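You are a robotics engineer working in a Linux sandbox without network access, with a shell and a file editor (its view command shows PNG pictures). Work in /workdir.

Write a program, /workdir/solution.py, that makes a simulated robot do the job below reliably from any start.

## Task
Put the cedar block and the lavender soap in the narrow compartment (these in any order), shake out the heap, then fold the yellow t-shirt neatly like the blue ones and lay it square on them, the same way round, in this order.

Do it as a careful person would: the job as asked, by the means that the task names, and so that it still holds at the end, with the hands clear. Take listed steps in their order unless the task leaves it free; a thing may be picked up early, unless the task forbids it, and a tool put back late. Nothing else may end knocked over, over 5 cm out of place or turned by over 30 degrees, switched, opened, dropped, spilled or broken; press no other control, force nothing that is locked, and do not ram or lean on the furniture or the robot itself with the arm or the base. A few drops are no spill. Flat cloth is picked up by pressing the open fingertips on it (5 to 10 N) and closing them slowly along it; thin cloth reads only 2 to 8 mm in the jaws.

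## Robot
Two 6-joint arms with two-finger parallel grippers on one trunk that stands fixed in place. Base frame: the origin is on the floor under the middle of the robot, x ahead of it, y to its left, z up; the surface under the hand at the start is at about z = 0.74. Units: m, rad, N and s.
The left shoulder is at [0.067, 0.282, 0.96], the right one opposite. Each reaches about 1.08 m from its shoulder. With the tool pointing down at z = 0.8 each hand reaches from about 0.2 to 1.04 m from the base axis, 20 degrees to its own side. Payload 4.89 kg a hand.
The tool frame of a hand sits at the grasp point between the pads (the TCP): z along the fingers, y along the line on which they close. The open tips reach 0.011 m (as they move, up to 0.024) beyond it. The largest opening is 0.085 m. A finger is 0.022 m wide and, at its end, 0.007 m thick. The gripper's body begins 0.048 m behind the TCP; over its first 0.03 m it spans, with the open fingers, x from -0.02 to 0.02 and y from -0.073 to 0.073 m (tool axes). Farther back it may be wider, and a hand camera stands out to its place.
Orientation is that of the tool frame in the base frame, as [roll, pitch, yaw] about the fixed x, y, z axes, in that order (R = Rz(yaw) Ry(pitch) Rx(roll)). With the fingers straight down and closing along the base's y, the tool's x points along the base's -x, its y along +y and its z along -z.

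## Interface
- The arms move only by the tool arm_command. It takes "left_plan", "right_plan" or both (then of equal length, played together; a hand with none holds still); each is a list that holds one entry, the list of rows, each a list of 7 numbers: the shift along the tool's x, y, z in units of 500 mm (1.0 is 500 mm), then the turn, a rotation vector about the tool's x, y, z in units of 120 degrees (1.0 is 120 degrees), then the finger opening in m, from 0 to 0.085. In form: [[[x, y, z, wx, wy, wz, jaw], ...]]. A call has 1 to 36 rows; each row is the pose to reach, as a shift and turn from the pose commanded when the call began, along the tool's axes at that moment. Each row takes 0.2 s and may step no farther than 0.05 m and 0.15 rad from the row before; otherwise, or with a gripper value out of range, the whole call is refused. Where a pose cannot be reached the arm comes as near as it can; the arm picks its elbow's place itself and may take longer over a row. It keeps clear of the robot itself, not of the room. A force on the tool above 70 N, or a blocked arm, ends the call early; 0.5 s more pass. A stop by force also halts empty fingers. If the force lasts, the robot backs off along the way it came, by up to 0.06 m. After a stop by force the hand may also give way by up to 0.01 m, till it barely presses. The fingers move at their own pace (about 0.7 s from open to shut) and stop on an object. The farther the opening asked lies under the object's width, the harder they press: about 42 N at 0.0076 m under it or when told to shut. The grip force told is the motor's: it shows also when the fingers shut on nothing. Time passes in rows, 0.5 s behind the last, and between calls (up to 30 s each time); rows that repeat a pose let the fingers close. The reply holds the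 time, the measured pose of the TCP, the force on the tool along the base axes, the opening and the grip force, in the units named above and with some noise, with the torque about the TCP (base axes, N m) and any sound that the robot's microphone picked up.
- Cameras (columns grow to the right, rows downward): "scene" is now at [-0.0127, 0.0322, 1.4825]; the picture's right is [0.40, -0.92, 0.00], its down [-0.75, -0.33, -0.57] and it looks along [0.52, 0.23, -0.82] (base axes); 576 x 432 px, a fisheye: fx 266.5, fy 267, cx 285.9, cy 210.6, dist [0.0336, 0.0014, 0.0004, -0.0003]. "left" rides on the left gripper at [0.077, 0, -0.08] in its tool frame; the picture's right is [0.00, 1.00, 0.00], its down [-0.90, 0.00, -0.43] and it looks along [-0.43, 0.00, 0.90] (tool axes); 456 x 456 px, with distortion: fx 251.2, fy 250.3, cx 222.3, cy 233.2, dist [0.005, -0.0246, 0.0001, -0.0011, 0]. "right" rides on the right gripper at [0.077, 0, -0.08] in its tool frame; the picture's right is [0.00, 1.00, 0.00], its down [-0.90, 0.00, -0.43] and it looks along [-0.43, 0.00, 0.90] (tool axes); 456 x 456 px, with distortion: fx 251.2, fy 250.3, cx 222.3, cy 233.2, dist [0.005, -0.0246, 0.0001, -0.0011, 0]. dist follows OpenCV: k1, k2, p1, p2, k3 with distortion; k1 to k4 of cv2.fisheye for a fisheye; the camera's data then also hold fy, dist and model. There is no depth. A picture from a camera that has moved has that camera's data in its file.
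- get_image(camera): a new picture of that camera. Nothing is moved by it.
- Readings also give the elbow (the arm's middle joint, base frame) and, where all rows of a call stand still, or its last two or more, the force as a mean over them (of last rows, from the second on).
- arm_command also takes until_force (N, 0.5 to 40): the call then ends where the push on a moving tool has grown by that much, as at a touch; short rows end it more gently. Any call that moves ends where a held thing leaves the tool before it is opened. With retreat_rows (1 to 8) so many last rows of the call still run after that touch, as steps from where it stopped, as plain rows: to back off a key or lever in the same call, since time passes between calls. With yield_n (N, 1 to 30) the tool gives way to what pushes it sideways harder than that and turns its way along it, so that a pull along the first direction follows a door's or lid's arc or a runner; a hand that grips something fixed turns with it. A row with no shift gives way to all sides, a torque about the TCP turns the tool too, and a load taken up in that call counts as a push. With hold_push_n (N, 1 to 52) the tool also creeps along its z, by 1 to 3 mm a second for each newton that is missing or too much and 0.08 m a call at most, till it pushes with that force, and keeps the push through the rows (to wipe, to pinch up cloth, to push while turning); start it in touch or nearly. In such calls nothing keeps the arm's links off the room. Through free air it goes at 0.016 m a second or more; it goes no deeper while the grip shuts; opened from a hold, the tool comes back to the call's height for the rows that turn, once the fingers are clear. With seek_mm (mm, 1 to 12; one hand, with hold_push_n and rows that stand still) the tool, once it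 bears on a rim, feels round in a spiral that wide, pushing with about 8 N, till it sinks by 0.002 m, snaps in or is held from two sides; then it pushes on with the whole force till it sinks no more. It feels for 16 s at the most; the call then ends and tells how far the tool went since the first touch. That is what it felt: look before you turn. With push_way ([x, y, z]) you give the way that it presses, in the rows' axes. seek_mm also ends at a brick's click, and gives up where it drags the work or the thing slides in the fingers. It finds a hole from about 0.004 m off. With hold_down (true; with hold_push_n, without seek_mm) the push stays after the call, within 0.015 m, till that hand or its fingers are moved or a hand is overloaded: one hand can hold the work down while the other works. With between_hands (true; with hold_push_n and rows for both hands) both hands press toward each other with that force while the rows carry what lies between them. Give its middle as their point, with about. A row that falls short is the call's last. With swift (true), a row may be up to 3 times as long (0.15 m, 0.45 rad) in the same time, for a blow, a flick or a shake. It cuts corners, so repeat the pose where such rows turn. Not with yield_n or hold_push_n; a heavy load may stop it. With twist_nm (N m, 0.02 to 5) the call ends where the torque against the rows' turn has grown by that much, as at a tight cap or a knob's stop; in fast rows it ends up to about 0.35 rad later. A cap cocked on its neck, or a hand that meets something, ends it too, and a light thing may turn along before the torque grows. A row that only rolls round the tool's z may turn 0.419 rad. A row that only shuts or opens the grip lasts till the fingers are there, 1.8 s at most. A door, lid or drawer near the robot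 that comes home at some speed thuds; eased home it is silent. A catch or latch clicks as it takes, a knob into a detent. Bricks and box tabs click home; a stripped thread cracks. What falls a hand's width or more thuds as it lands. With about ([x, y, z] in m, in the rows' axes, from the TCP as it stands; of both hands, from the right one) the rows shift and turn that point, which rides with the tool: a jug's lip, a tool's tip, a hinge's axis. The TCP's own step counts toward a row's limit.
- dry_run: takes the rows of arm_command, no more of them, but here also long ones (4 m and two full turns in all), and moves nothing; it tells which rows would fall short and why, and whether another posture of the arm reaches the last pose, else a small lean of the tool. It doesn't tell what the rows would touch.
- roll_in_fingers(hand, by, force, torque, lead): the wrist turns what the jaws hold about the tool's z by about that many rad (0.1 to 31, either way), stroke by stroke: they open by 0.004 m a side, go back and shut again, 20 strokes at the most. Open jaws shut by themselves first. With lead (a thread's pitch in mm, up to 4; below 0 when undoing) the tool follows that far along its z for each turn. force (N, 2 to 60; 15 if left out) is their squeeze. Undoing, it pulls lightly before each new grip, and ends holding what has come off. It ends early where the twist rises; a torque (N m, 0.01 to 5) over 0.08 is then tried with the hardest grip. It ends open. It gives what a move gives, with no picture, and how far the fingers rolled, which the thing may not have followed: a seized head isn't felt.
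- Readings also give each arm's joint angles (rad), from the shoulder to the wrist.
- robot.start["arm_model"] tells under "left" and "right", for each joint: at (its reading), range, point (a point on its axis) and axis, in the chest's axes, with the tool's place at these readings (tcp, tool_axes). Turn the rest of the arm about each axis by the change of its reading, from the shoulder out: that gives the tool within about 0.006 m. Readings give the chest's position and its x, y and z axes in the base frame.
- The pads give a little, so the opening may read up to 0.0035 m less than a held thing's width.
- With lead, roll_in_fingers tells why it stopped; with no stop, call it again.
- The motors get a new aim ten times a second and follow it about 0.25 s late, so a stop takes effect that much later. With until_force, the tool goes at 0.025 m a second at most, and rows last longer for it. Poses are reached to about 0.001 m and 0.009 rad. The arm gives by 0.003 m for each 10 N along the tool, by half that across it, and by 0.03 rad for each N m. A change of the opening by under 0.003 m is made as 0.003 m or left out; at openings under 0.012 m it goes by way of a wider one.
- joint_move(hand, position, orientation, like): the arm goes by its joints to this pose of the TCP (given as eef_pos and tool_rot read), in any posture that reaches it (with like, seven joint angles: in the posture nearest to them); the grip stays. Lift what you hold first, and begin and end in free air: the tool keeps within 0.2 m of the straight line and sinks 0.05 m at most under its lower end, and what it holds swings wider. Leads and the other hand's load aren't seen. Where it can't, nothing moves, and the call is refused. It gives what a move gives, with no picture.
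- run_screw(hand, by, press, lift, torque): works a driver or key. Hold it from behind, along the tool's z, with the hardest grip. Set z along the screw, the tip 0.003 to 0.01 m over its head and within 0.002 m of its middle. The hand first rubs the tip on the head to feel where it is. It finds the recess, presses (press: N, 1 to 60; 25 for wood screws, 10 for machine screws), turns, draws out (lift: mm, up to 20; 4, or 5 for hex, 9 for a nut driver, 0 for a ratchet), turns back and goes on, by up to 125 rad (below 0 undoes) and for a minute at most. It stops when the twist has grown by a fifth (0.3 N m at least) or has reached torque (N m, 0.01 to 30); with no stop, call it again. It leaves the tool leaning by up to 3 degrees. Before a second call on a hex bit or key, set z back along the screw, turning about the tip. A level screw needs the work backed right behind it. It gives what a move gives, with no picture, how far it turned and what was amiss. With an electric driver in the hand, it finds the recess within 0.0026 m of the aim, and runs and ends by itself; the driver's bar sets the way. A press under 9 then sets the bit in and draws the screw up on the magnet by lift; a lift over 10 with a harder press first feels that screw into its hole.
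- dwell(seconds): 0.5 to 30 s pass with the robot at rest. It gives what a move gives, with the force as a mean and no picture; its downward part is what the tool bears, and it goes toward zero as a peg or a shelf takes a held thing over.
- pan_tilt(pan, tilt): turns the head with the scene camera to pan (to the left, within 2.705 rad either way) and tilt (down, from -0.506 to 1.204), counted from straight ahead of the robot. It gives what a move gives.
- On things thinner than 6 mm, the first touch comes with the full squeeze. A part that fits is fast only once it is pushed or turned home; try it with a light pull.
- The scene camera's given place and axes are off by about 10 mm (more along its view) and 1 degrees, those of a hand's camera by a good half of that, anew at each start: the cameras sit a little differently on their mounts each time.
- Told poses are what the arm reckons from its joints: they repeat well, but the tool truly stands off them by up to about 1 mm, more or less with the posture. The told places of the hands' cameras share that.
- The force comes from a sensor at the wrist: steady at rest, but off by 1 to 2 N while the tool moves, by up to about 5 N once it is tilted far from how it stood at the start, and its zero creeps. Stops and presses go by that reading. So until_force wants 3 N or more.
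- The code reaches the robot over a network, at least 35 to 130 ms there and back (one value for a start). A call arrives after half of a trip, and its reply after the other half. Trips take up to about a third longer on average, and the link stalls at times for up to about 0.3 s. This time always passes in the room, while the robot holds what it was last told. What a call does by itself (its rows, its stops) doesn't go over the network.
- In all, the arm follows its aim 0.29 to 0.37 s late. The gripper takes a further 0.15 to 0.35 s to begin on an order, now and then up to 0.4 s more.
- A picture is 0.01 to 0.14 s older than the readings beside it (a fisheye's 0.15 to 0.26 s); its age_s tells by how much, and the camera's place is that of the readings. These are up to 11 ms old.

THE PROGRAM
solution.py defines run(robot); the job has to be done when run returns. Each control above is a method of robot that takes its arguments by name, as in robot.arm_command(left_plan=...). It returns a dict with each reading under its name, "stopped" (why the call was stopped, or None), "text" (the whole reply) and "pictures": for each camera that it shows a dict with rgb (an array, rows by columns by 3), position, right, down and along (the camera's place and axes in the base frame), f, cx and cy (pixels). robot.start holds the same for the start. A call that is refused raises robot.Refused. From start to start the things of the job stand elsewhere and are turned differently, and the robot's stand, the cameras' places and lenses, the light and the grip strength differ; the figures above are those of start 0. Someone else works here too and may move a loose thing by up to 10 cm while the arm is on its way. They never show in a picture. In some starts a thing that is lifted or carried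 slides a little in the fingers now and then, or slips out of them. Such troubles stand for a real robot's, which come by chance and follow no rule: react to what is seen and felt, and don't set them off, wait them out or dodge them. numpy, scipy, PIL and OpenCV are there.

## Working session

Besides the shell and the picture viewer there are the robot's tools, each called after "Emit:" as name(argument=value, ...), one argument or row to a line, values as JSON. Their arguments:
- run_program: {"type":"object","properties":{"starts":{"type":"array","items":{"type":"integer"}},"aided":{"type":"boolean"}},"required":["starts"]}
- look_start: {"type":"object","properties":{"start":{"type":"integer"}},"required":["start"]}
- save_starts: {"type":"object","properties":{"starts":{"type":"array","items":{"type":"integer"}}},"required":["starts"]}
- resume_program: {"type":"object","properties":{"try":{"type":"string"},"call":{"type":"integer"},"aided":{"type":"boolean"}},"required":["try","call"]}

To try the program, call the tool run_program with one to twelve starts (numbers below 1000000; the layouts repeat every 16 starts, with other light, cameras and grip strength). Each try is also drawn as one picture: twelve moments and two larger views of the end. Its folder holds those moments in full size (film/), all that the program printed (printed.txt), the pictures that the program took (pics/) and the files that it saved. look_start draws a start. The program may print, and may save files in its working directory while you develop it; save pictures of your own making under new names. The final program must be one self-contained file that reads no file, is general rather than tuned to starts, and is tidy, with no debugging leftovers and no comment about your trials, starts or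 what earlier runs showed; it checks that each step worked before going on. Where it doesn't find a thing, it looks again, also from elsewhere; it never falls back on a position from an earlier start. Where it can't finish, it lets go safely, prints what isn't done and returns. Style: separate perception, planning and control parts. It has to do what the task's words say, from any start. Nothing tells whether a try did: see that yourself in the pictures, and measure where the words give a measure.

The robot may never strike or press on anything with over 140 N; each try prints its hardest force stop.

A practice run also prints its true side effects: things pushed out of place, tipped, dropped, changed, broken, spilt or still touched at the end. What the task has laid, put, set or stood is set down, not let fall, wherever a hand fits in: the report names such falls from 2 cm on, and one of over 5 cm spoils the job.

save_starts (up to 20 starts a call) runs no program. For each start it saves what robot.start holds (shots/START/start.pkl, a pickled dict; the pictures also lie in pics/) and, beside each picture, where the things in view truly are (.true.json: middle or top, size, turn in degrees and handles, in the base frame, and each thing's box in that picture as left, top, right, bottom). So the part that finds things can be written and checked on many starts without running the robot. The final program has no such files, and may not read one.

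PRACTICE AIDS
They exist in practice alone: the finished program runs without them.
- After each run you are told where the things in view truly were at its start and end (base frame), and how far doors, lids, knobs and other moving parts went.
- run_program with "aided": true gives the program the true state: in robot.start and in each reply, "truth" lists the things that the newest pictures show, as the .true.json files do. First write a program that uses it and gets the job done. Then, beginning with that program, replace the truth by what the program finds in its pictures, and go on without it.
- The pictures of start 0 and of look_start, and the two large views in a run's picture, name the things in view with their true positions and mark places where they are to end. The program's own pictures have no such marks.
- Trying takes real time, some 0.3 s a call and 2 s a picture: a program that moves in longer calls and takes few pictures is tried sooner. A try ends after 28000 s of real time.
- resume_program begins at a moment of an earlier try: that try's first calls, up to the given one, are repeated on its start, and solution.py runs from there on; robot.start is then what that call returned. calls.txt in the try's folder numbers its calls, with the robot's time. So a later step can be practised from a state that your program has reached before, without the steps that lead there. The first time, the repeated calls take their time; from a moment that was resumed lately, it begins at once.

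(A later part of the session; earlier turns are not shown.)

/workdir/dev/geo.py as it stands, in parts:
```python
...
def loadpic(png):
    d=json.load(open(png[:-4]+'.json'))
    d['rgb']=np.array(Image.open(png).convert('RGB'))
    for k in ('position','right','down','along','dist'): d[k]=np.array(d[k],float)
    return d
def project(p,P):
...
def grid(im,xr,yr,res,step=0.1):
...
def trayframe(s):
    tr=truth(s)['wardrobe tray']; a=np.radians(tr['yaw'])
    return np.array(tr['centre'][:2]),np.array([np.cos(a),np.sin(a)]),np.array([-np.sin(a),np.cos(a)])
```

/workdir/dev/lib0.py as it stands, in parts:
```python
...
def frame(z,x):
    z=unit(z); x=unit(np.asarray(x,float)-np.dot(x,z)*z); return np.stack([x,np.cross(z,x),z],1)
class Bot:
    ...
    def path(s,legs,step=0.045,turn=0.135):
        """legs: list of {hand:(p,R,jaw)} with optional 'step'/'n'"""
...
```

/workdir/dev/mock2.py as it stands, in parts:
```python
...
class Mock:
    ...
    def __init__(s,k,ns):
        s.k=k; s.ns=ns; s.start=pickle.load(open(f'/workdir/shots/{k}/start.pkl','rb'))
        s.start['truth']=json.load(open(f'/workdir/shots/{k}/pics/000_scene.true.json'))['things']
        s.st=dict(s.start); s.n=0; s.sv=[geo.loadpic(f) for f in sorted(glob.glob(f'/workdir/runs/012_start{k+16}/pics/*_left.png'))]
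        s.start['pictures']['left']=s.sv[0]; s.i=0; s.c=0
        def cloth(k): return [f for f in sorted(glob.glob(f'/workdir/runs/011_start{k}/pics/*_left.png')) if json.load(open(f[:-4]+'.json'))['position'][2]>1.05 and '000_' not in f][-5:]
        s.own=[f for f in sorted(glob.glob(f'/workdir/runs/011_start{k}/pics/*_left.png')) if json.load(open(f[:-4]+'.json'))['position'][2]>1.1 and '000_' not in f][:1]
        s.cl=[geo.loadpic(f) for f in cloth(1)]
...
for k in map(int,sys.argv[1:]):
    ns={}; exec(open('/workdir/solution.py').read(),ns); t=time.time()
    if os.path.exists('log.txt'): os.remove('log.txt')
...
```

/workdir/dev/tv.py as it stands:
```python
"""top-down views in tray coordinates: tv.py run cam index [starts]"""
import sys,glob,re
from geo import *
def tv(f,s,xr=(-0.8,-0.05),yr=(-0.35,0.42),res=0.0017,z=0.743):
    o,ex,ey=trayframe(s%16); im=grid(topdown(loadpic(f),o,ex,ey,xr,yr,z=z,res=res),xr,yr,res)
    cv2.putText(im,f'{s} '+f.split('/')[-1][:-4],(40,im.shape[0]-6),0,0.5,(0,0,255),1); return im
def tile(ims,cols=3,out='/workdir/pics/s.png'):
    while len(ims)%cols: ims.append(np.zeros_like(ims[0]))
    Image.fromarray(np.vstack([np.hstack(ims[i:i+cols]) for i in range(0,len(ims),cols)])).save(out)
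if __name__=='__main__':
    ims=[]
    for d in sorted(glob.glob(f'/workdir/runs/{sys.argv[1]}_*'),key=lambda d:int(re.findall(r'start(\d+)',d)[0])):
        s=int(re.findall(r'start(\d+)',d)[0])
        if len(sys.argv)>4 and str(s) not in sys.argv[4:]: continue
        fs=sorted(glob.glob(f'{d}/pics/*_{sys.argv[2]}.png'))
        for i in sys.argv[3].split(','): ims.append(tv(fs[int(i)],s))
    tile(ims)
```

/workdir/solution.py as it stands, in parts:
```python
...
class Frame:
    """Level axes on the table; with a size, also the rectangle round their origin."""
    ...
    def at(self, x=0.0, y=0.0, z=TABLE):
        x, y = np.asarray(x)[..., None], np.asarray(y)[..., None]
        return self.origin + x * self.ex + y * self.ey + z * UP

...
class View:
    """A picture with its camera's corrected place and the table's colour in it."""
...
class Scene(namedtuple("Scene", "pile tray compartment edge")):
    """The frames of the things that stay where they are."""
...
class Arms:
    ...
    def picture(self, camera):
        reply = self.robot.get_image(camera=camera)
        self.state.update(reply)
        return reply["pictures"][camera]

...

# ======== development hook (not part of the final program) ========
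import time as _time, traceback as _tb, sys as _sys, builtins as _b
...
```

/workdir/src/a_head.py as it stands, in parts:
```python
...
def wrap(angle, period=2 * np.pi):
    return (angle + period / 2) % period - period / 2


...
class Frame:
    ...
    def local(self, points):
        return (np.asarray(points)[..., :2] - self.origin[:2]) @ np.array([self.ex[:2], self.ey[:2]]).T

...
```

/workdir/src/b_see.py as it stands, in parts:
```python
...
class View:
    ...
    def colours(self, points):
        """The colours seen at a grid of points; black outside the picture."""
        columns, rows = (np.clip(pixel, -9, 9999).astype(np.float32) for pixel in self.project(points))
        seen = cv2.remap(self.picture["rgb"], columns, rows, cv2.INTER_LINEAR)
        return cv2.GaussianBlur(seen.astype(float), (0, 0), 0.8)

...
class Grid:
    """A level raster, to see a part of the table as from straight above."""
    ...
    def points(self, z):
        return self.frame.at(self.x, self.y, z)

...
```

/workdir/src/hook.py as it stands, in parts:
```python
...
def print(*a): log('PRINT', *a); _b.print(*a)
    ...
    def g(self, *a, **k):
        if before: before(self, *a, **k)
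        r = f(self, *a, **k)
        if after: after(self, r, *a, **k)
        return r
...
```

```bash
cd /workdir/dev; cat > ev.py <<'E'
"""edge-frame top-down views of a run's left pictures, with calibration: ev.py RUN starts 'picture numbers per start as negative indices'"""
import sys,glob,re,pickle,importlib.util
from geo import *
from tv import tile
def load(path='/workdir/solution.py'):
    src=open(path).read().split('# ======== development hook')[0]
    import types; m=types.ModuleType('S'); exec(src,m.__dict__); return m
S=load()
def scene(d):
    k=pickle.load(open(d+'/scene.pkl','rb'))
    return k['mount'],S.Scene(*[S.Frame(*k[n]) for n in S.Scene._fields])
def view(f,mount):
    return S.View(loadpic(f),mount if 'left' in f else np.zeros(6))
def td(f,frame,mount,xr,yr,z=0.745,res=0.0014,step=0.1,label=None):
    v=view(f,mount)
    X,Y=np.meshgrid(np.arange(xr[0],xr[1],res),np.arange(yr[1],yr[0],-res))
    c,r=v.project(frame.at(X,Y,z))
    im=cv2.remap(v.picture['rgb'],c.astype(np.float32),r.astype(np.float32),cv2.INTER_CUBIC)
    if step: im=grid(im,xr,yr,res,step)
    cv2.putText(im,label or (f.split('/')[-3][4:]+' '+f.split('/')[-1][:-4]),(40,im.shape[0]-6),0,0.5,(0,0,255),1); return im
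def dirs(run,starts=None):
    for d in sorted(glob.glob(f'/workdir/runs/{run}_*'),key=lambda d:int(re.findall(r'start(\d+)',d)[0])):
        s=int(re.findall(r'start(\d+)',d)[0])
        if not starts or s in starts: yield s,d
if __name__=='__main__':
    ims=[]
    for s,d in dirs(sys.argv[1],[int(a) for a in sys.argv[3:]]):
        m,sc=scene(d); fs=sorted(glob.glob(d+'/pics/*_left.png'))
        for i in sys.argv[2].split(','): ims.append(td(fs[int(i)],sc.edge,m,(-0.72,-0.08),(-0.05,0.5)))
    tile(ims)
E
python ev.py 013 -5,-4 32 33 35 43 34 39; cd ..; for s in 32 33 34 35 39 43; do echo == $s; grep -E "OUTLINE|PRINT" runs/013_start$s/log.txt | cut -c1-230; grep TRUE runs/013_start$s/log.txt | tail -1 | cut -c1-220; done
```

```text
== 32
   OUTLINE () hem [-0.582  0.197] ang 10.8 len 0.411 area 0.1294 neck True [-0.156 -0.159 -0.163 -0.166 -0.17  -0.174 -0.22  -0.239 -0.201 -0.107] [0.155 0.151 0.149 0.146 0.144 0.143 0.178 0.177 0.173 0.109]
   OUTLINE (0,) hem [-0.584  0.196] ang 10.9 len 0.413 area 0.1300 neck True [-0.156 -0.16  -0.163 -0.166 -0.17  -0.174 -0.218 -0.24  -0.204 -0.109] [0.155 0.152 0.15  0.147 0.145 0.143 0.178 0.177 0.173 0.115]
   OUTLINE (1,) hem [-0.587  0.096] ang 1.9 len 0.423 area 0.1050 neck True [-0.087 -0.088 -0.087 -0.087 -0.086 -0.085 -0.085 -0.086 -0.087 -0.083] [0.162 0.158 0.157 0.156 0.154 0.153 0.211 0.236 0.209 0.152]
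PRINT Stopped: the tray with the pile cannot be seen. Not done: lay it folded and square on the pile
   TRUE  [-0.598  0.088  0.755] [-0.582  0.137  0.758] [-0.29   0.082  0.763] [-0.284  0.153  0.751] [-0.185  0.126  0.743] open 0.48 top 0.78 corners [-0.591  0.198] [-0.599  0.025] [-0.168  0.073] [-0.171  0.176]
== 33
   OUTLINE () hem [-0.584  0.196] ang 11.3 len 0.418 area 0.1299 neck True [-0.15  -0.158 -0.163 -0.166 -0.169 -0.172 -0.21  -0.22  -0.172 -0.11 ] [0.14  0.147 0.15  0.148 0.144 0.141 0.2   0.201 0.183 0.143]
   OUTLINE (0,) hem [-0.584  0.195] ang 11.5 len 0.418 area 0.1292 neck True [-0.148 -0.158 -0.162 -0.165 -0.169 -0.171 -0.21  -0.219 -0.171 -0.11 ] [0.14  0.148 0.151 0.149 0.144 0.142 0.203 0.202 0.171 0.137]
   OUTLINE (1,) hem [-0.592  0.094] ang 3.8 len 0.424 area 0.1065 neck True [-0.085 -0.086 -0.087 -0.089 -0.088 -0.091 -0.092 -0.092 -0.097 -0.099] [0.161 0.157 0.156 0.155 0.151 0.15  0.207 0.236 0.212 0.153]
PRINT Stopped: the tray with the pile cannot be seen. Not done: lay it folded and square on the pile
   TRUE  [-0.597  0.094  0.76 ] [-0.589  0.143  0.758] [-0.278  0.123  0.77 ] [-0.257  0.146  0.745] [-0.189  0.136  0.742] open 0.47 top 0.782 corners [-0.595  0.196] [-0.598  0.036] [-0.214  0.036] [-0.173  0.187]
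== 34
   OUTLINE () hem [-0.572  0.194] ang 6.9 len 0.366 area 0.1180 neck False [-0.15  -0.154 -0.157 -0.158 -0.159 -0.159 -0.156 -0.206 -0.151] [0.155 0.154 0.156 0.157 0.158 0.158 0.224 0.22  0.191]
   OUTLINE () hem [-0.583  0.183] ang 17.6 len 0.408 area 0.1186 neck True [-0.149 -0.154 -0.153 -0.15  -0.149 -0.151 -0.225 -0.194 -0.133 -0.055] [0.145 0.156 0.145 0.14  0.149 0.152 0.164 0.164 0.157 0.146]
   OUTLINE (0,) hem [-0.583  0.183] ang 17.9 len 0.409 area 0.1186 neck True [-0.149 -0.155 -0.154 -0.151 -0.151 -0.152 -0.226 -0.197 -0.135 -0.059] [0.137 0.155 0.144 0.138 0.148 0.15  0.162 0.162 0.156 0.145]
   OUTLINE (1,) hem [-0.601  0.088] ang 4.3 len 0.412 area 0.0970 neck True [-0.084 -0.083 -0.086 -0.087 -0.09  -0.091 -0.09  -0.089 -0.088 -0.066] [0.165 0.16  0.157 0.154 0.161 0.16  0.171 0.166 0.161 0.154]
PRINT Stopped: the tray with the pile cannot be seen. Not done: lay it folded and square on the pile
   TRUE  [-0.601  0.075  0.762] [-0.594  0.13   0.759] [-0.296  0.21   0.755] [-0.307  0.114  0.758] [-0.224  0.146  0.749] open 0.47 top 0.788 corners [-0.604  0.19 ] [-0.603  0.023] [-0.224  0.042] [-0.199  0.203]
== 35
   OUTLINE () hem [-0.571  0.2  ] ang 7.6 len 0.423 area 0.1363 neck True [-0.16  -0.166 -0.167 -0.168 -0.171 -0.173 -0.218 -0.24  -0.184 -0.122] [0.159 0.158 0.156 0.153 0.151 0.149 0.196 0.191 0.181 0.154]
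   OUTLINE (0,) hem [-0.571  0.2  ] ang 7.5 len 0.423 area 0.1362 neck True [-0.16  -0.166 -0.167 -0.168 -0.171 -0.173 -0.218 -0.24  -0.182 -0.122] [0.159 0.158 0.156 0.153 0.15  0.149 0.196 0.191 0.181 0.152]
   OUTLINE (1,) hem [-0.585  0.109] ang -1.3 len 0.428 area 0.1080 neck True [-0.098 -0.095 -0.095 -0.094 -0.091 -0.088 -0.085 -0.084 -0.083 -0.084] [0.158 0.159 0.156 0.155 0.154 0.152 0.209 0.238 0.205 0.158]
PRINT Stopped: the tray with the pile cannot be seen. Not done: lay it folded and square on the pile
   TRUE  [-0.597  0.078  0.756] [-0.576  0.153  0.761] [-0.285  0.095  0.765] [-0.274  0.171  0.759] [-0.179  0.12   0.742] open 0.48 top 0.777 corners [-0.582  0.204] [-0.597  0.025] [-0.186  0.038] [-0.174  0.184]
== 39
PRINT Trying again: the lavender soap cannot be seen
PRINT Trying again: the lavender soap cannot be seen
   OUTLINE () hem [-0.578  0.176] ang 16.3 len 0.390 area 0.1231 neck True [-0.157 -0.169 -0.176 -0.182 -0.188 -0.193 -0.242 -0.26  -0.211] [0.075 0.148 0.142 0.138 0.13  0.122 0.118 0.181 0.176]
   OUTLINE (0,) hem [-0.576  0.176] ang 16.5 len 0.388 area 0.1210 neck True [-0.157 -0.169 -0.175 -0.182 -0.187 -0.193 -0.24  -0.26  -0.204] [0.077 0.146 0.141 0.137 0.128 0.121 0.116 0.179 0.173]
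   OUTLINE (1,) hem [-0.587  0.105] ang -0.5 len 0.407 area 0.0971 neck True [-0.091 -0.092 -0.092 -0.088 -0.087 -0.085 -0.08  -0.082 -0.084 -0.083] [0.153 0.154 0.152 0.151 0.145 0.143 0.226 0.206 0.15  0.085]
PRINT Stopped: the tray with the pile cannot be seen. Not done: lay it folded and square on the pile
   TRUE  [-0.605  0.091  0.756] [-0.559  0.167  0.753] [-0.304  0.09   0.771] [-0.283  0.134  0.752] [-0.199  0.107  0.742] open 0.46 top 0.791 corners [-0.575  0.209] [-0.601  0.032] [-0.194  0.037] [-0.207  0.186]
== 43
PRINT Trying again: the cedar block has moved
   OUTLINE () hem [-0.597  0.183] ang 14.5 len 0.425 area 0.1265 neck True [-0.143 -0.151 -0.154 -0.155 -0.158 -0.162 -0.203 -0.219 -0.141 -0.083] [0.151 0.15  0.15  0.152 0.154 0.155 0.173 0.17  0.166 0.158]
   OUTLINE (0,) hem [-0.597  0.182] ang 14.6 len 0.426 area 0.1265 neck True [-0.143 -0.151 -0.155 -0.155 -0.159 -0.162 -0.203 -0.22  -0.142 -0.082] [0.151 0.15  0.149 0.152 0.154 0.154 0.173 0.169 0.165 0.158]
   OUTLINE (1,) hem [-0.607  0.082] ang 4.7 len 0.425 area 0.1004 neck True [-0.07  -0.076 -0.077 -0.08  -0.085 -0.087 -0.086 -0.085 -0.078 -0.067] [0.161 0.162 0.161 0.163 0.165 0.165 0.187 0.18  0.175 0.165]
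PRINT Stopped: the tray with the pile cannot be seen. Not done: lay it folded and square on the pile
   TRUE  [-0.598  0.069  0.766] [-0.597  0.136  0.761] [-0.293  0.191  0.753] [-0.286  0.149  0.754] [-0.203  0.136  0.742] open 0.44 top 0.779 corners [-0.614  0.174] [-0.608  0.032] [-0.2    0.079] [-0.196  0.203]
```

View /workdir/pics/s.png

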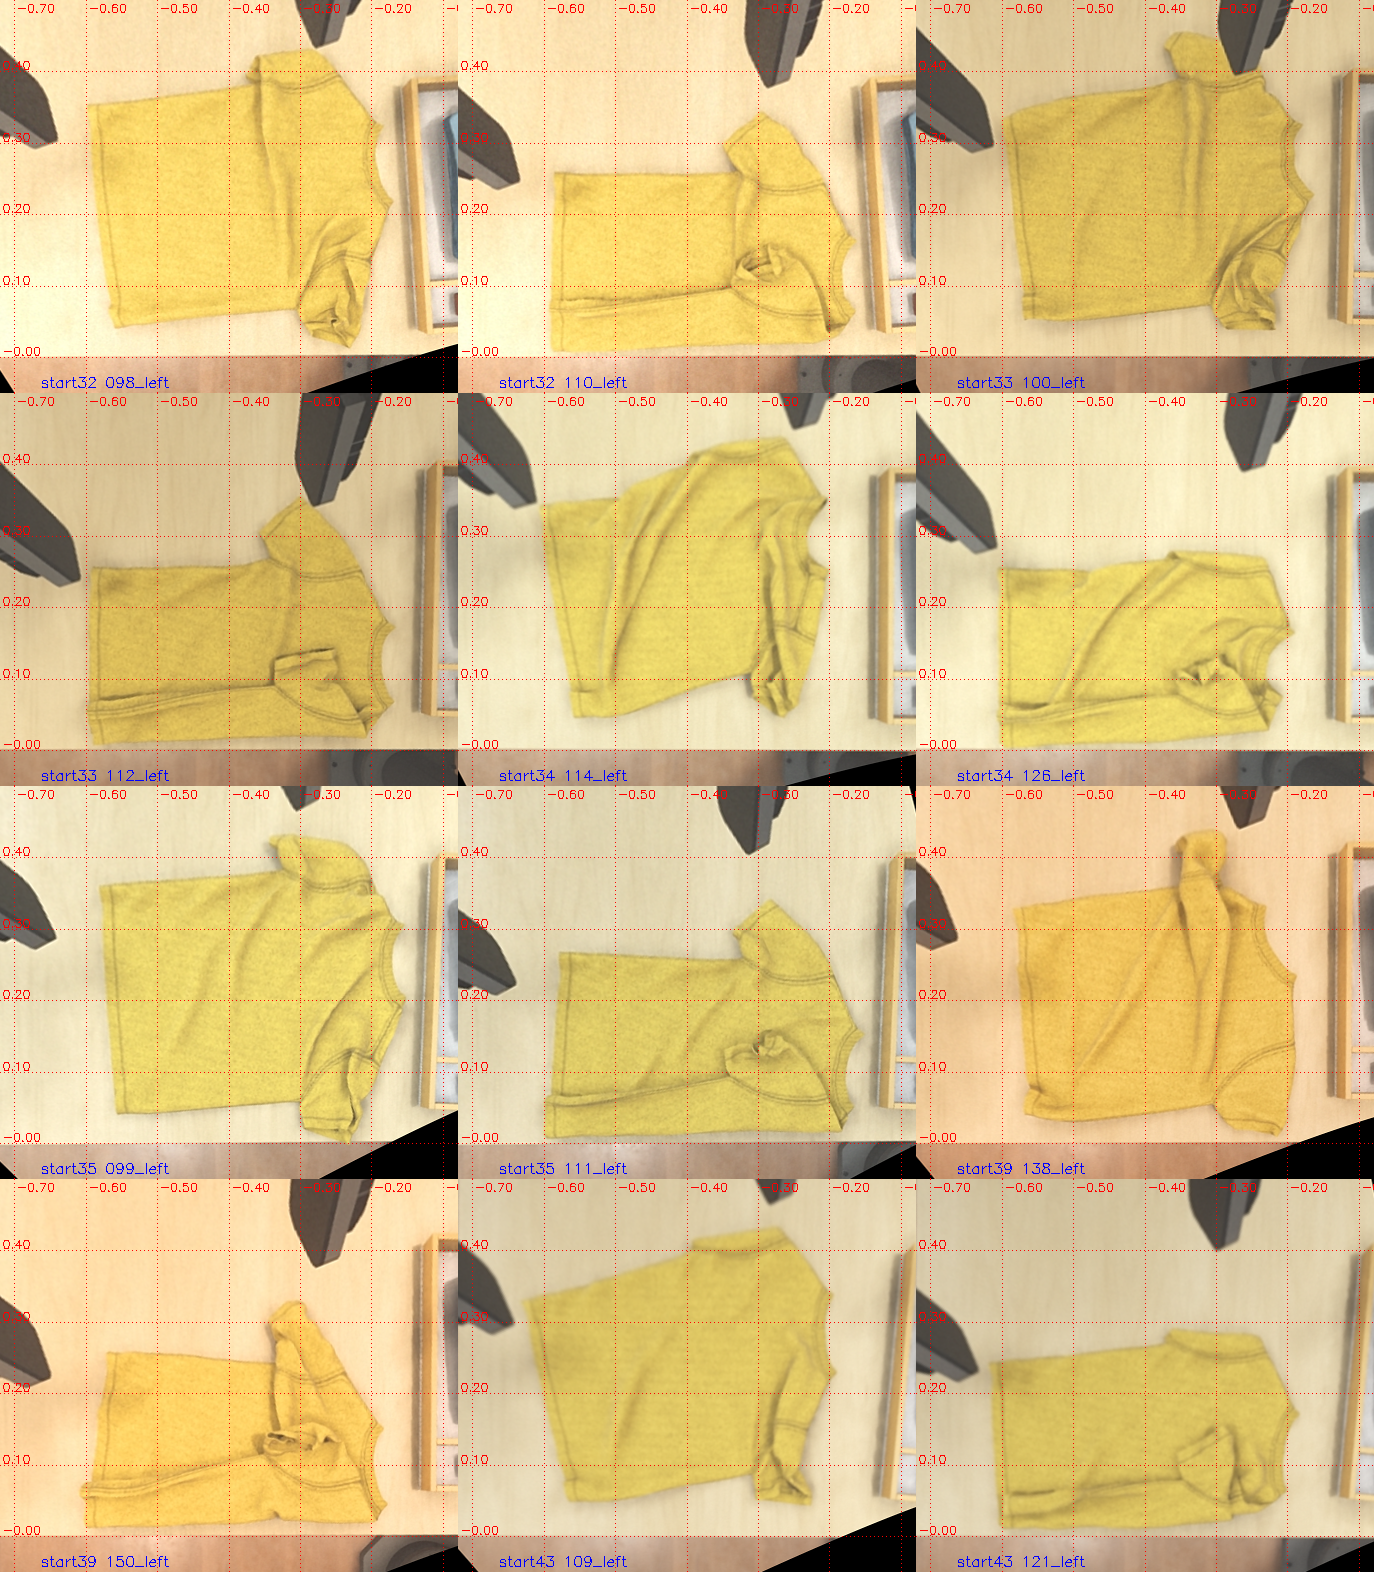

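```bash
cd /workdir; for s in 36 38 40 47; do echo == $s; grep -E "GRIP|PRINT|set_block_down n=.*until|left the|grip_block n=1 " runs/013_start$s/log.txt | cut -c1-130 | head -22; done
```

```text
== 36
   GRIP lavender soap [0.657 0.116 0.   ] [0.053 0.035] room 0.006 width 0.053 [-0.004  0.001  0.   ]
t=38.3 real=60 grip_block n=1 {} l:[0.662 0.118 0.741] F[-0. -1.  1.] gap 0.0518  
t=44.7 real=70 set_block_down n=10 {'until_force': 6} l:[ 0.503 -0.072  0.746] F[ 1. -0.  1.] gap 0.0518 stopped in row 10 (left h
PRINT Trying again: the lavender soap cannot be seen
PRINT Trying again: the lavender soap cannot be seen
PRINT Trying again: the lavender soap cannot be seen
PRINT Trying again: the lavender soap cannot be seen
PRINT Stopped: the lavender soap cannot be seen. Not done: put the block and the soap in the narrow compartment; shake out the hea
== 38
   GRIP lavender soap [0.649 0.198 0.   ] [0.052 0.034] room -0.020 width 0.052 [-0.  0.  0.]
t=37.5 real=64 grip_block n=1 {} l:[0.647 0.196 0.746] F[0. 0. 1.] gap 0.0522  
t=42.6 real=73 set_block_down n=10 {'until_force': 6} l:[0.484 0.046 0.751] F[0. 0. 1.] gap 0.0522 stopped in row 10 (left hand): 
   GRIP cedar block [0.724 0.251 0.   ] [0.049 0.032] room 0.042 width 0.049 [-0. -0.  0.]
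t=56.3 real=95 grip_block n=1 {} l:[0.724 0.251 0.741] F[0. 1. 0.] gap 0.0503  
t=62.1 real=106 set_block_down n=10 {'until_force': 6} l:[0.56  0.126 0.771] F[0. 0. 1.] gap 0.0503 stopped in row 5 (left hand): 
t=67.7 real=115 set_block_down n=12 {'until_force': 6} l:[0.736 0.265 0.741] F[0. 0. 1.] gap 0.0503 stopped in row 12 (left hand):
   GRIP cedar block [0.735 0.266 0.   ] [0.05  0.032] room 0.029 width 0.050 [-0.  0.  0.]
t=81.6 real=135 grip_block n=1 {} l:[0.736 0.266 0.741] F[0. 0. 1.] gap 0.0500  
t=85.8 real=144 set_block_down n=10 {'until_force': 6} l:[0.559 0.126 0.771] F[-0.  0.  2.] gap 0.0500 stopped in row 5 (left hand
t=91.5 real=155 set_block_down n=12 {'until_force': 6} l:[0.736 0.265 0.741] F[0. 0. 1.] gap 0.0500 stopped in row 12 (left hand):
   GRIP cedar block [0.736 0.265 0.   ] [0.05  0.032] room 0.029 width 0.050 [-0.  0.  0.]
t=105.4 real=178 grip_block n=1 {} l:[0.735 0.266 0.741] F[0. 0. 0.] gap 0.0500  
t=109.7 real=187 set_block_down n=10 {'until_force': 6} l:[0.56  0.126 0.771] F[0. 0. 1.] gap 0.0500 stopped in row 5 (left hand):
t=115.2 real=199 set_block_down n=12 {'until_force': 6} l:[0.736 0.265 0.741] F[0. 0. 1.] gap 0.0500 stopped in row 12 (left hand)
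   GRIP cedar block [0.736 0.265 0.   ] [0.05  0.032] room 0.029 width 0.050 [-0.  0.  0.]
t=128.7 real=221 grip_block n=1 {} l:[0.736 0.265 0.741] F[0. 0. 0.] gap 0.0500  
t=133.1 real=231 set_block_down n=10 {'until_force': 6} l:[0.56  0.126 0.771] F[ 0. -0.  1.] gap 0.0500 stopped in row 5 (left han
t=138.7 real=240 set_block_down n=12 {'until_force': 6} l:[0.736 0.265 0.741] F[0. 0. 1.] gap 0.0500 stopped in row 12 (left hand)
PRINT Trying again: the cedar block does not go into the compartment
   GRIP cedar block [0.736 0.265 0.   ] [0.05  0.032] room 0.029 width 0.050 [-0.  0.  0.]
t=154.6 real=265 grip_block n=1 {} l:[0.737 0.265 0.741] F[0. 0. 0.] gap 0.0500  
== 40
   GRIP lavender soap [0.594 0.216 0.   ] [0.052 0.034] room -0.014 width 0.034 [-0.01  -0.001  0.   ]
t=38.9 real=66 grip_block n=1 {} l:[0.604 0.214 0.746] F[0. 0. 0.] gap 0.0340  
t=44.1 real=75 set_block_down n=11 {'until_force': 6} l:[0.765 0.322 0.749] F[0. 0. 1.] gap 0.0340 stopped in row 10 (left hand): 
   GRIP lavender soap [0.757 0.315 0.   ] [0.053 0.035] room 0.018 width 0.053 [-0.  0.  0.]
t=57.9 real=95 grip_block n=1 {} l:[0.757 0.315 0.741] F[-0.  0.  1.] gap 0.0521  
t=64.5 real=106 set_block_down n=10 {'until_force': 6} l:[0.468 0.092 0.746] F[0. 0. 1.] gap 0.0521 stopped in row 10 (left hand):
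   GRIP cedar block [0.681 0.296 0.   ] [0.05  0.032] room 0.007 width 0.032 [-0. -0.  0.]
t=82.0 real=131 grip_block n=1 {} l:[0.683 0.296 0.741] F[0. 0. 0.] gap 0.0319  
t=90.0 real=147 set_block_down n=11 {'until_force': 6} l:[0.708 0.307 0.741] F[-0. -0.  1.] gap 0.0319 stopped in row 11 (left han
   GRIP cedar block [0.708 0.307 0.   ] [0.05  0.032] room 0.019 width 0.050 [-0.  0.  0.]
t=103.5 real=168 grip_block n=1 {} l:[0.708 0.306 0.741] F[ 0. -0.  1.] gap 0.0500  
t=107.8 real=178 set_block_down n=10 {'until_force': 6} l:[0.552 0.163 0.771] F[1. 0. 1.] gap 0.0500 stopped in row 5 (left hand):
t=113.5 real=189 set_block_down n=12 {'until_force': 6} l:[0.708 0.307 0.741] F[0. 0. 1.] gap 0.0500 stopped in row 12 (left hand)
   GRIP cedar block [0.707 0.307 0.   ] [0.05  0.032] room 0.019 width 0.050 [-0.  0.  0.]
t=128.0 real=212 grip_block n=1 {} l:[0.707 0.308 0.741] F[0. 1. 0.] gap 0.0500  
t=130.1 real=216 set_block_down n=9 {} l:[0.595 0.201 0.781] F[ 0.  1. -0.] gap 0.0344 stopped in row 8 (left hand): the held thin
PRINT Trying again: stopped in row 8 (left hand): the held thing left the tool; the commanded pose is now the measured one
   GRIP cedar block [0.669 0.267 0.   ] [0.05  0.032] room 0.006 width 0.032 [-0.007 -0.007  0.   ]
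t=148.1 real=245 grip_block n=1 {} l:[0.676 0.274 0.741] F[0. 0. 0.] gap 0.0319  
t=157.3 real=263 set_block_down n=12 {'until_force': 6} l:[0.716 0.3   0.741] F[0. 0. 1.] gap 0.0319 stopped in row 12 (left hand)
   GRIP cedar block [0.723 0.306 0.   ] [0.05  0.032] room 0.030 width 0.050 [-0.  0.  0.]
t=171.2 real=285 grip_block n=1 {} l:[0.723 0.305 0.741] F[0. 0. 1.] gap 0.0500  
== 47
   GRIP cedar block [0.596 0.192 0.   ] [0.05  0.032] room -0.001 width 0.032 [-0.01   0.001 -0.   ]
t=36.8 real=64 grip_block n=1 {} l:[0.606 0.194 0.741] F[-0.  0.  2.] gap 0.0321  
t=42.3 real=72 set_block_down n=11 {'until_force': 6} l:[0.623 0.227 0.741] F[0. 0. 2.] gap 0.0321 stopped in row 11 (left hand): 
   GRIP cedar block [0.616 0.219 0.   ] [0.05  0.031] room 0.015 width 0.050 [-0.  0.  0.]
t=54.1 real=90 grip_block n=1 {} l:[0.616 0.22  0.741] F[0. 0. 1.] gap 0.0501  
t=60.0 real=100 set_block_down n=10 {'until_force': 6} l:[ 0.401 -0.011  0.746] F[0. 0. 1.] gap 0.0501 stopped in row 10 (left han
PRINT Trying again: the hands cannot reach both places on the shirt
PRINT Trying again: the hands cannot reach both places on the shirt
PRINT Trying again: the hands cannot reach both places on the shirt
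PRINT Trying again: the hands cannot reach both places on the shirt
PRINT Stopped: the hands cannot reach both places on the shirt. Not done: shake out the heap; fold the t-shirt's sides; lay it fol
```

```bash
cd /workdir/dev; cat > /tmp/b.py <<'E'
import sys; sys.path.insert(0,'/workdir/dev')
from ev import *
ims=[]
for s,d in dirs('013',[36,37,45,39,38,47]):
    m,sc=scene(d); fs=sorted(glob.glob(d+'/pics/*_left.png'))
    for f in (fs[10],fs[11],fs[12]):
        ims.append(td(f,sc.tray,m,(-0.36,0.18),(-0.24,0.02),z=0.76,res=0.0012,step=0))
tile(ims)
E
python /tmp/b.py
```

```text
(no output)
```

View /workdir/pics/s.png

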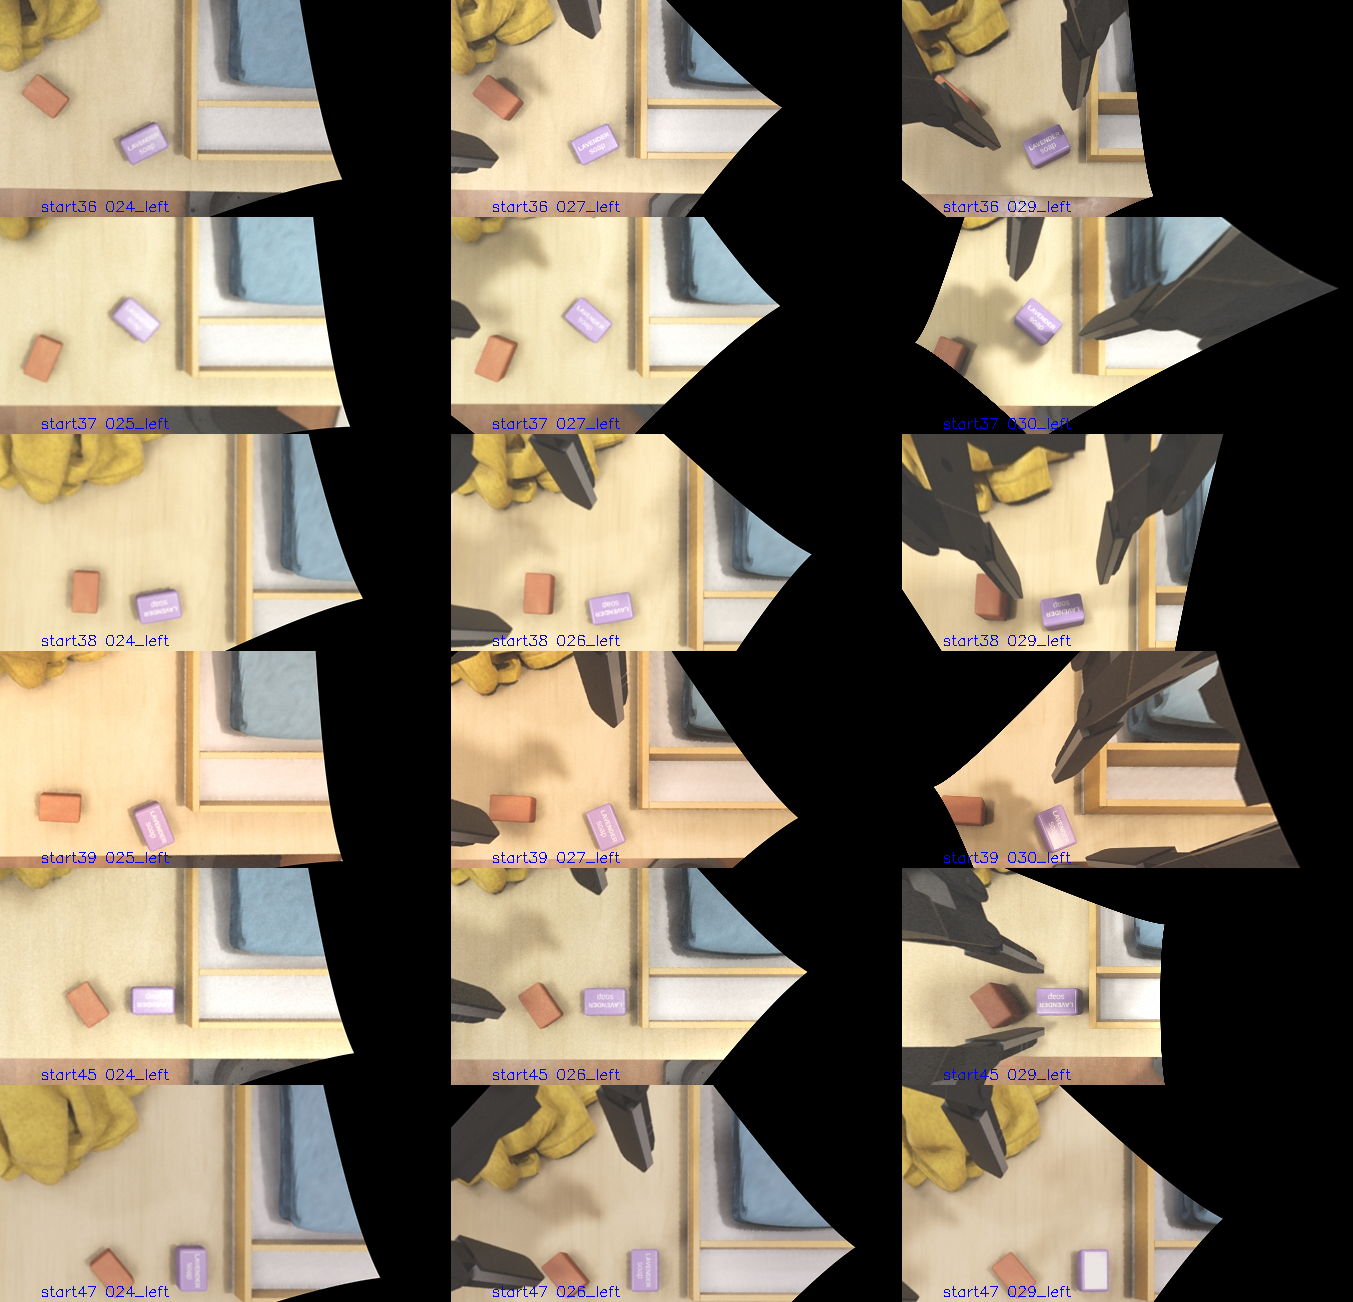

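```bash
cd /workdir/dev; cat > /tmp/b.py <<'E'
import sys; sys.path.insert(0,'/workdir/dev')
from ev import *
np.set_printoptions(precision=3,suppress=True,linewidth=200)
ims=[]
for s,d in dirs('013'):
    m,sc=scene(d); fs=sorted(glob.glob(d+'/pics/*_left.png'))
    o,ex,ey=trayframe(s%16); T=S.Frame(o,np.arctan2(ex[1],ex[0]))
    print(s,*[f"{n} {T.local(f.origin)} {np.degrees(S.wrap(f.angle-T.angle)):.1f} {f.size}" for n,f in sc._asdict().items()])
    if s in (38,40,47): ims.append(td(fs[8],T,m,(-0.3,0.3),(-0.28,0.28),z=0.745,res=0.0014,step=0))
    if s in (36,37,45,39,32,33):
        ims.append(td(fs[13],T,m,(-0.15,0.15),(-0.26,0.02),z=0.76,res=0.0007,step=0))
tile([i[:400,:428] for i in ims])
E
python /tmp/b.py
```

```text
32 pile [-0.002  0.025] 2.2 [0.179 0.217] tray [-0.002  0.001] 0.3 [0.278 0.346] compartment [-0.001 -0.135] 0.3 [0.258 0.054] edge [-0.    -0.217] -3.4 [0.278 0.346]
33 pile [-0.001  0.024] 1.0 [0.179 0.216] tray [-0.001  0.003] -0.4 [0.28  0.351] compartment [-0.002 -0.136] -0.4 [0.26  0.054] edge [-0.003 -0.219] 1.0 [0.28  0.351]
34 pile [-0.003  0.023] 0.8 [0.18  0.216] tray [-0. -0.] 0.1 [0.277 0.347] compartment [-0.    -0.136] 0.1 [0.257 0.054] edge [ 0.    -0.212] 0.4 [0.277 0.347]
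35 pile [-0.002  0.025] 3.0 [0.179 0.22 ] tray [-0.001 -0.   ] 0.3 [0.276 0.347] compartment [ 0.    -0.136] 0.3 [0.256 0.055] edge [ 0.001 -0.216] 2.6 [0.276 0.347]
36 pile [-0.003  0.023] 0.3 [0.181 0.217] tray [-0.  0.] -0.1 [0.277 0.348] compartment [-0.001 -0.136] -0.1 [0.257 0.055] edge [-0.001 -0.216] -1.0 [0.277 0.348]
37 pile [-0.003  0.023] 0.9 [0.178 0.214] tray [-0.002 -0.   ] 0.1 [0.277 0.346] compartment [-0.002 -0.136] 0.1 [0.257 0.055] edge [-0.002 -0.216] -0.2 [0.277 0.346]
38 pile [-0.002  0.024] 1.0 [0.179 0.216] tray [-0.065  0.068] -0.2 [0.406 0.483] compartment [-0.066 -0.136] -0.2 [0.386 0.054] edge [-0.066 -0.222] -1.9 [0.406 0.483]
39 pile [-0.004  0.024] 1.0 [0.179 0.215] tray [-0.002  0.001] 0.6 [0.278 0.346] compartment [-0.001 -0.135] 0.6 [0.258 0.054] edge [ 0.    -0.233] 0.9 [0.278 0.346]
40 pile [-0.003  0.026] 1.3 [0.18  0.217] tray [-0.066  0.07 ] 0.2 [0.405 0.484] compartment [-0.065 -0.135] 0.2 [0.385 0.054] edge [-0.064 -0.23 ] 4.5 [0.405 0.484]
43 pile [-0.003  0.024] 1.2 [0.18  0.216] tray [-0.002  0.   ] 0.1 [0.279 0.346] compartment [-0.002 -0.135] 0.1 [0.259 0.054] edge [-0.002 -0.214] 5.3 [0.279 0.346]
45 pile [-0.003  0.023] 0.8 [0.18  0.216] tray [-0.001  0.001] 0.0 [0.278 0.346] compartment [-0.001 -0.135] 0.0 [0.258 0.055] edge [-0.001 -0.213] 0.0 [0.278 0.346]
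47 pile [-0.003  0.024] 1.7 [0.179 0.216] tray [-0.063  0.067] 0.5 [0.4   0.483] compartment [-0.061 -0.137] 0.5 [0.38  0.054] edge [-0.061 -0.203] 0.8 [0.4   0.483]
```

View /workdir/pics/s.png

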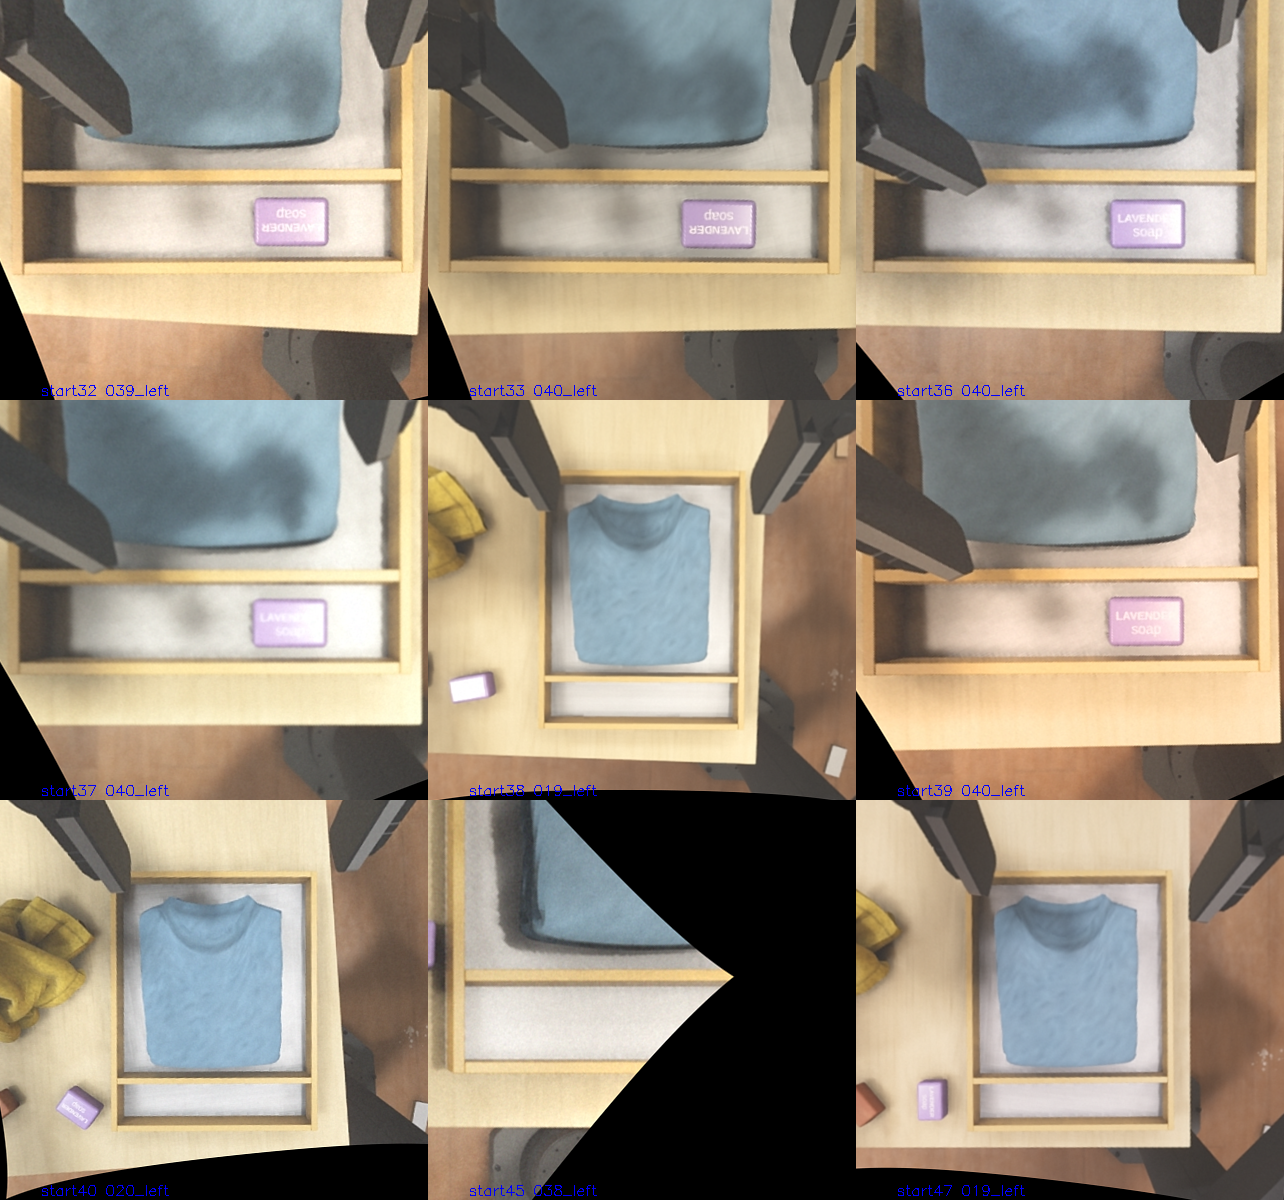

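```bash
cd /workdir/dev; cat > /tmp/b.py <<'E'
import sys; sys.path.insert(0,'/workdir/dev')
from ev import *
np.set_printoptions(precision=3,suppress=True,linewidth=200)
ims=[]
for s,d in dirs('013',[32,36,37,39,45,34]):
    m,sc=scene(d); fs=sorted(glob.glob(d+'/pics/*_left.png'))
    f=fs[13] if s!=45 else fs[16]
    v=view(f,m); g=S.Grid(sc.tray,(-0.1,0.14),(-0.19,-0.08),0.0006)
    c=v.colours(g.points(0.762))+1
    mag=c[...,0]*c[...,2]/c[...,1]**2/v.balance.prod()
    ims.append(np.vstack([c.clip(0,255).astype(np.uint8),cv2.applyColorMap(np.clip((mag-0.9)/0.6*255,0,255).astype(np.uint8),cv2.COLORMAP_JET)[...,::-1]]))
    print(s,v.balance,np.percentile(mag[60:120,50:150],[5,50,95]),np.percentile(mag[70:110,230:290],[5,50,95]))
tile(ims)
a=np.array(Image.open('/workdir/pics/s.png')); b=np.zeros((456,a.shape[1],3),np.uint8); b[:,:456]=loadpic(fs[8])['rgb']; b[:,456:912]=loadpic(fs[12])['rgb']
Image.fromarray(np.vstack([a,b])).save('/workdir/pics/s.png')
E
python /tmp/b.py
```

```text
32 [1.128 0.781] [1.102 1.119 1.133] [1.203 1.345 1.569]
34 [1.066 0.813] [1.103 1.113 1.123] [1.195 1.315 1.539]
36 [1.104 0.821] [1.099 1.114 1.126] [1.131 1.272 1.511]
37 [1.079 0.803] [1.106 1.118 1.128] [1.154 1.292 1.505]
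39 [1.145 0.875] [0.997 1.008 1.019] [1.041 1.173 1.376]
45 [1.087 0.813] [1.131 1.131 1.131] [1.131 1.131 1.131]
```

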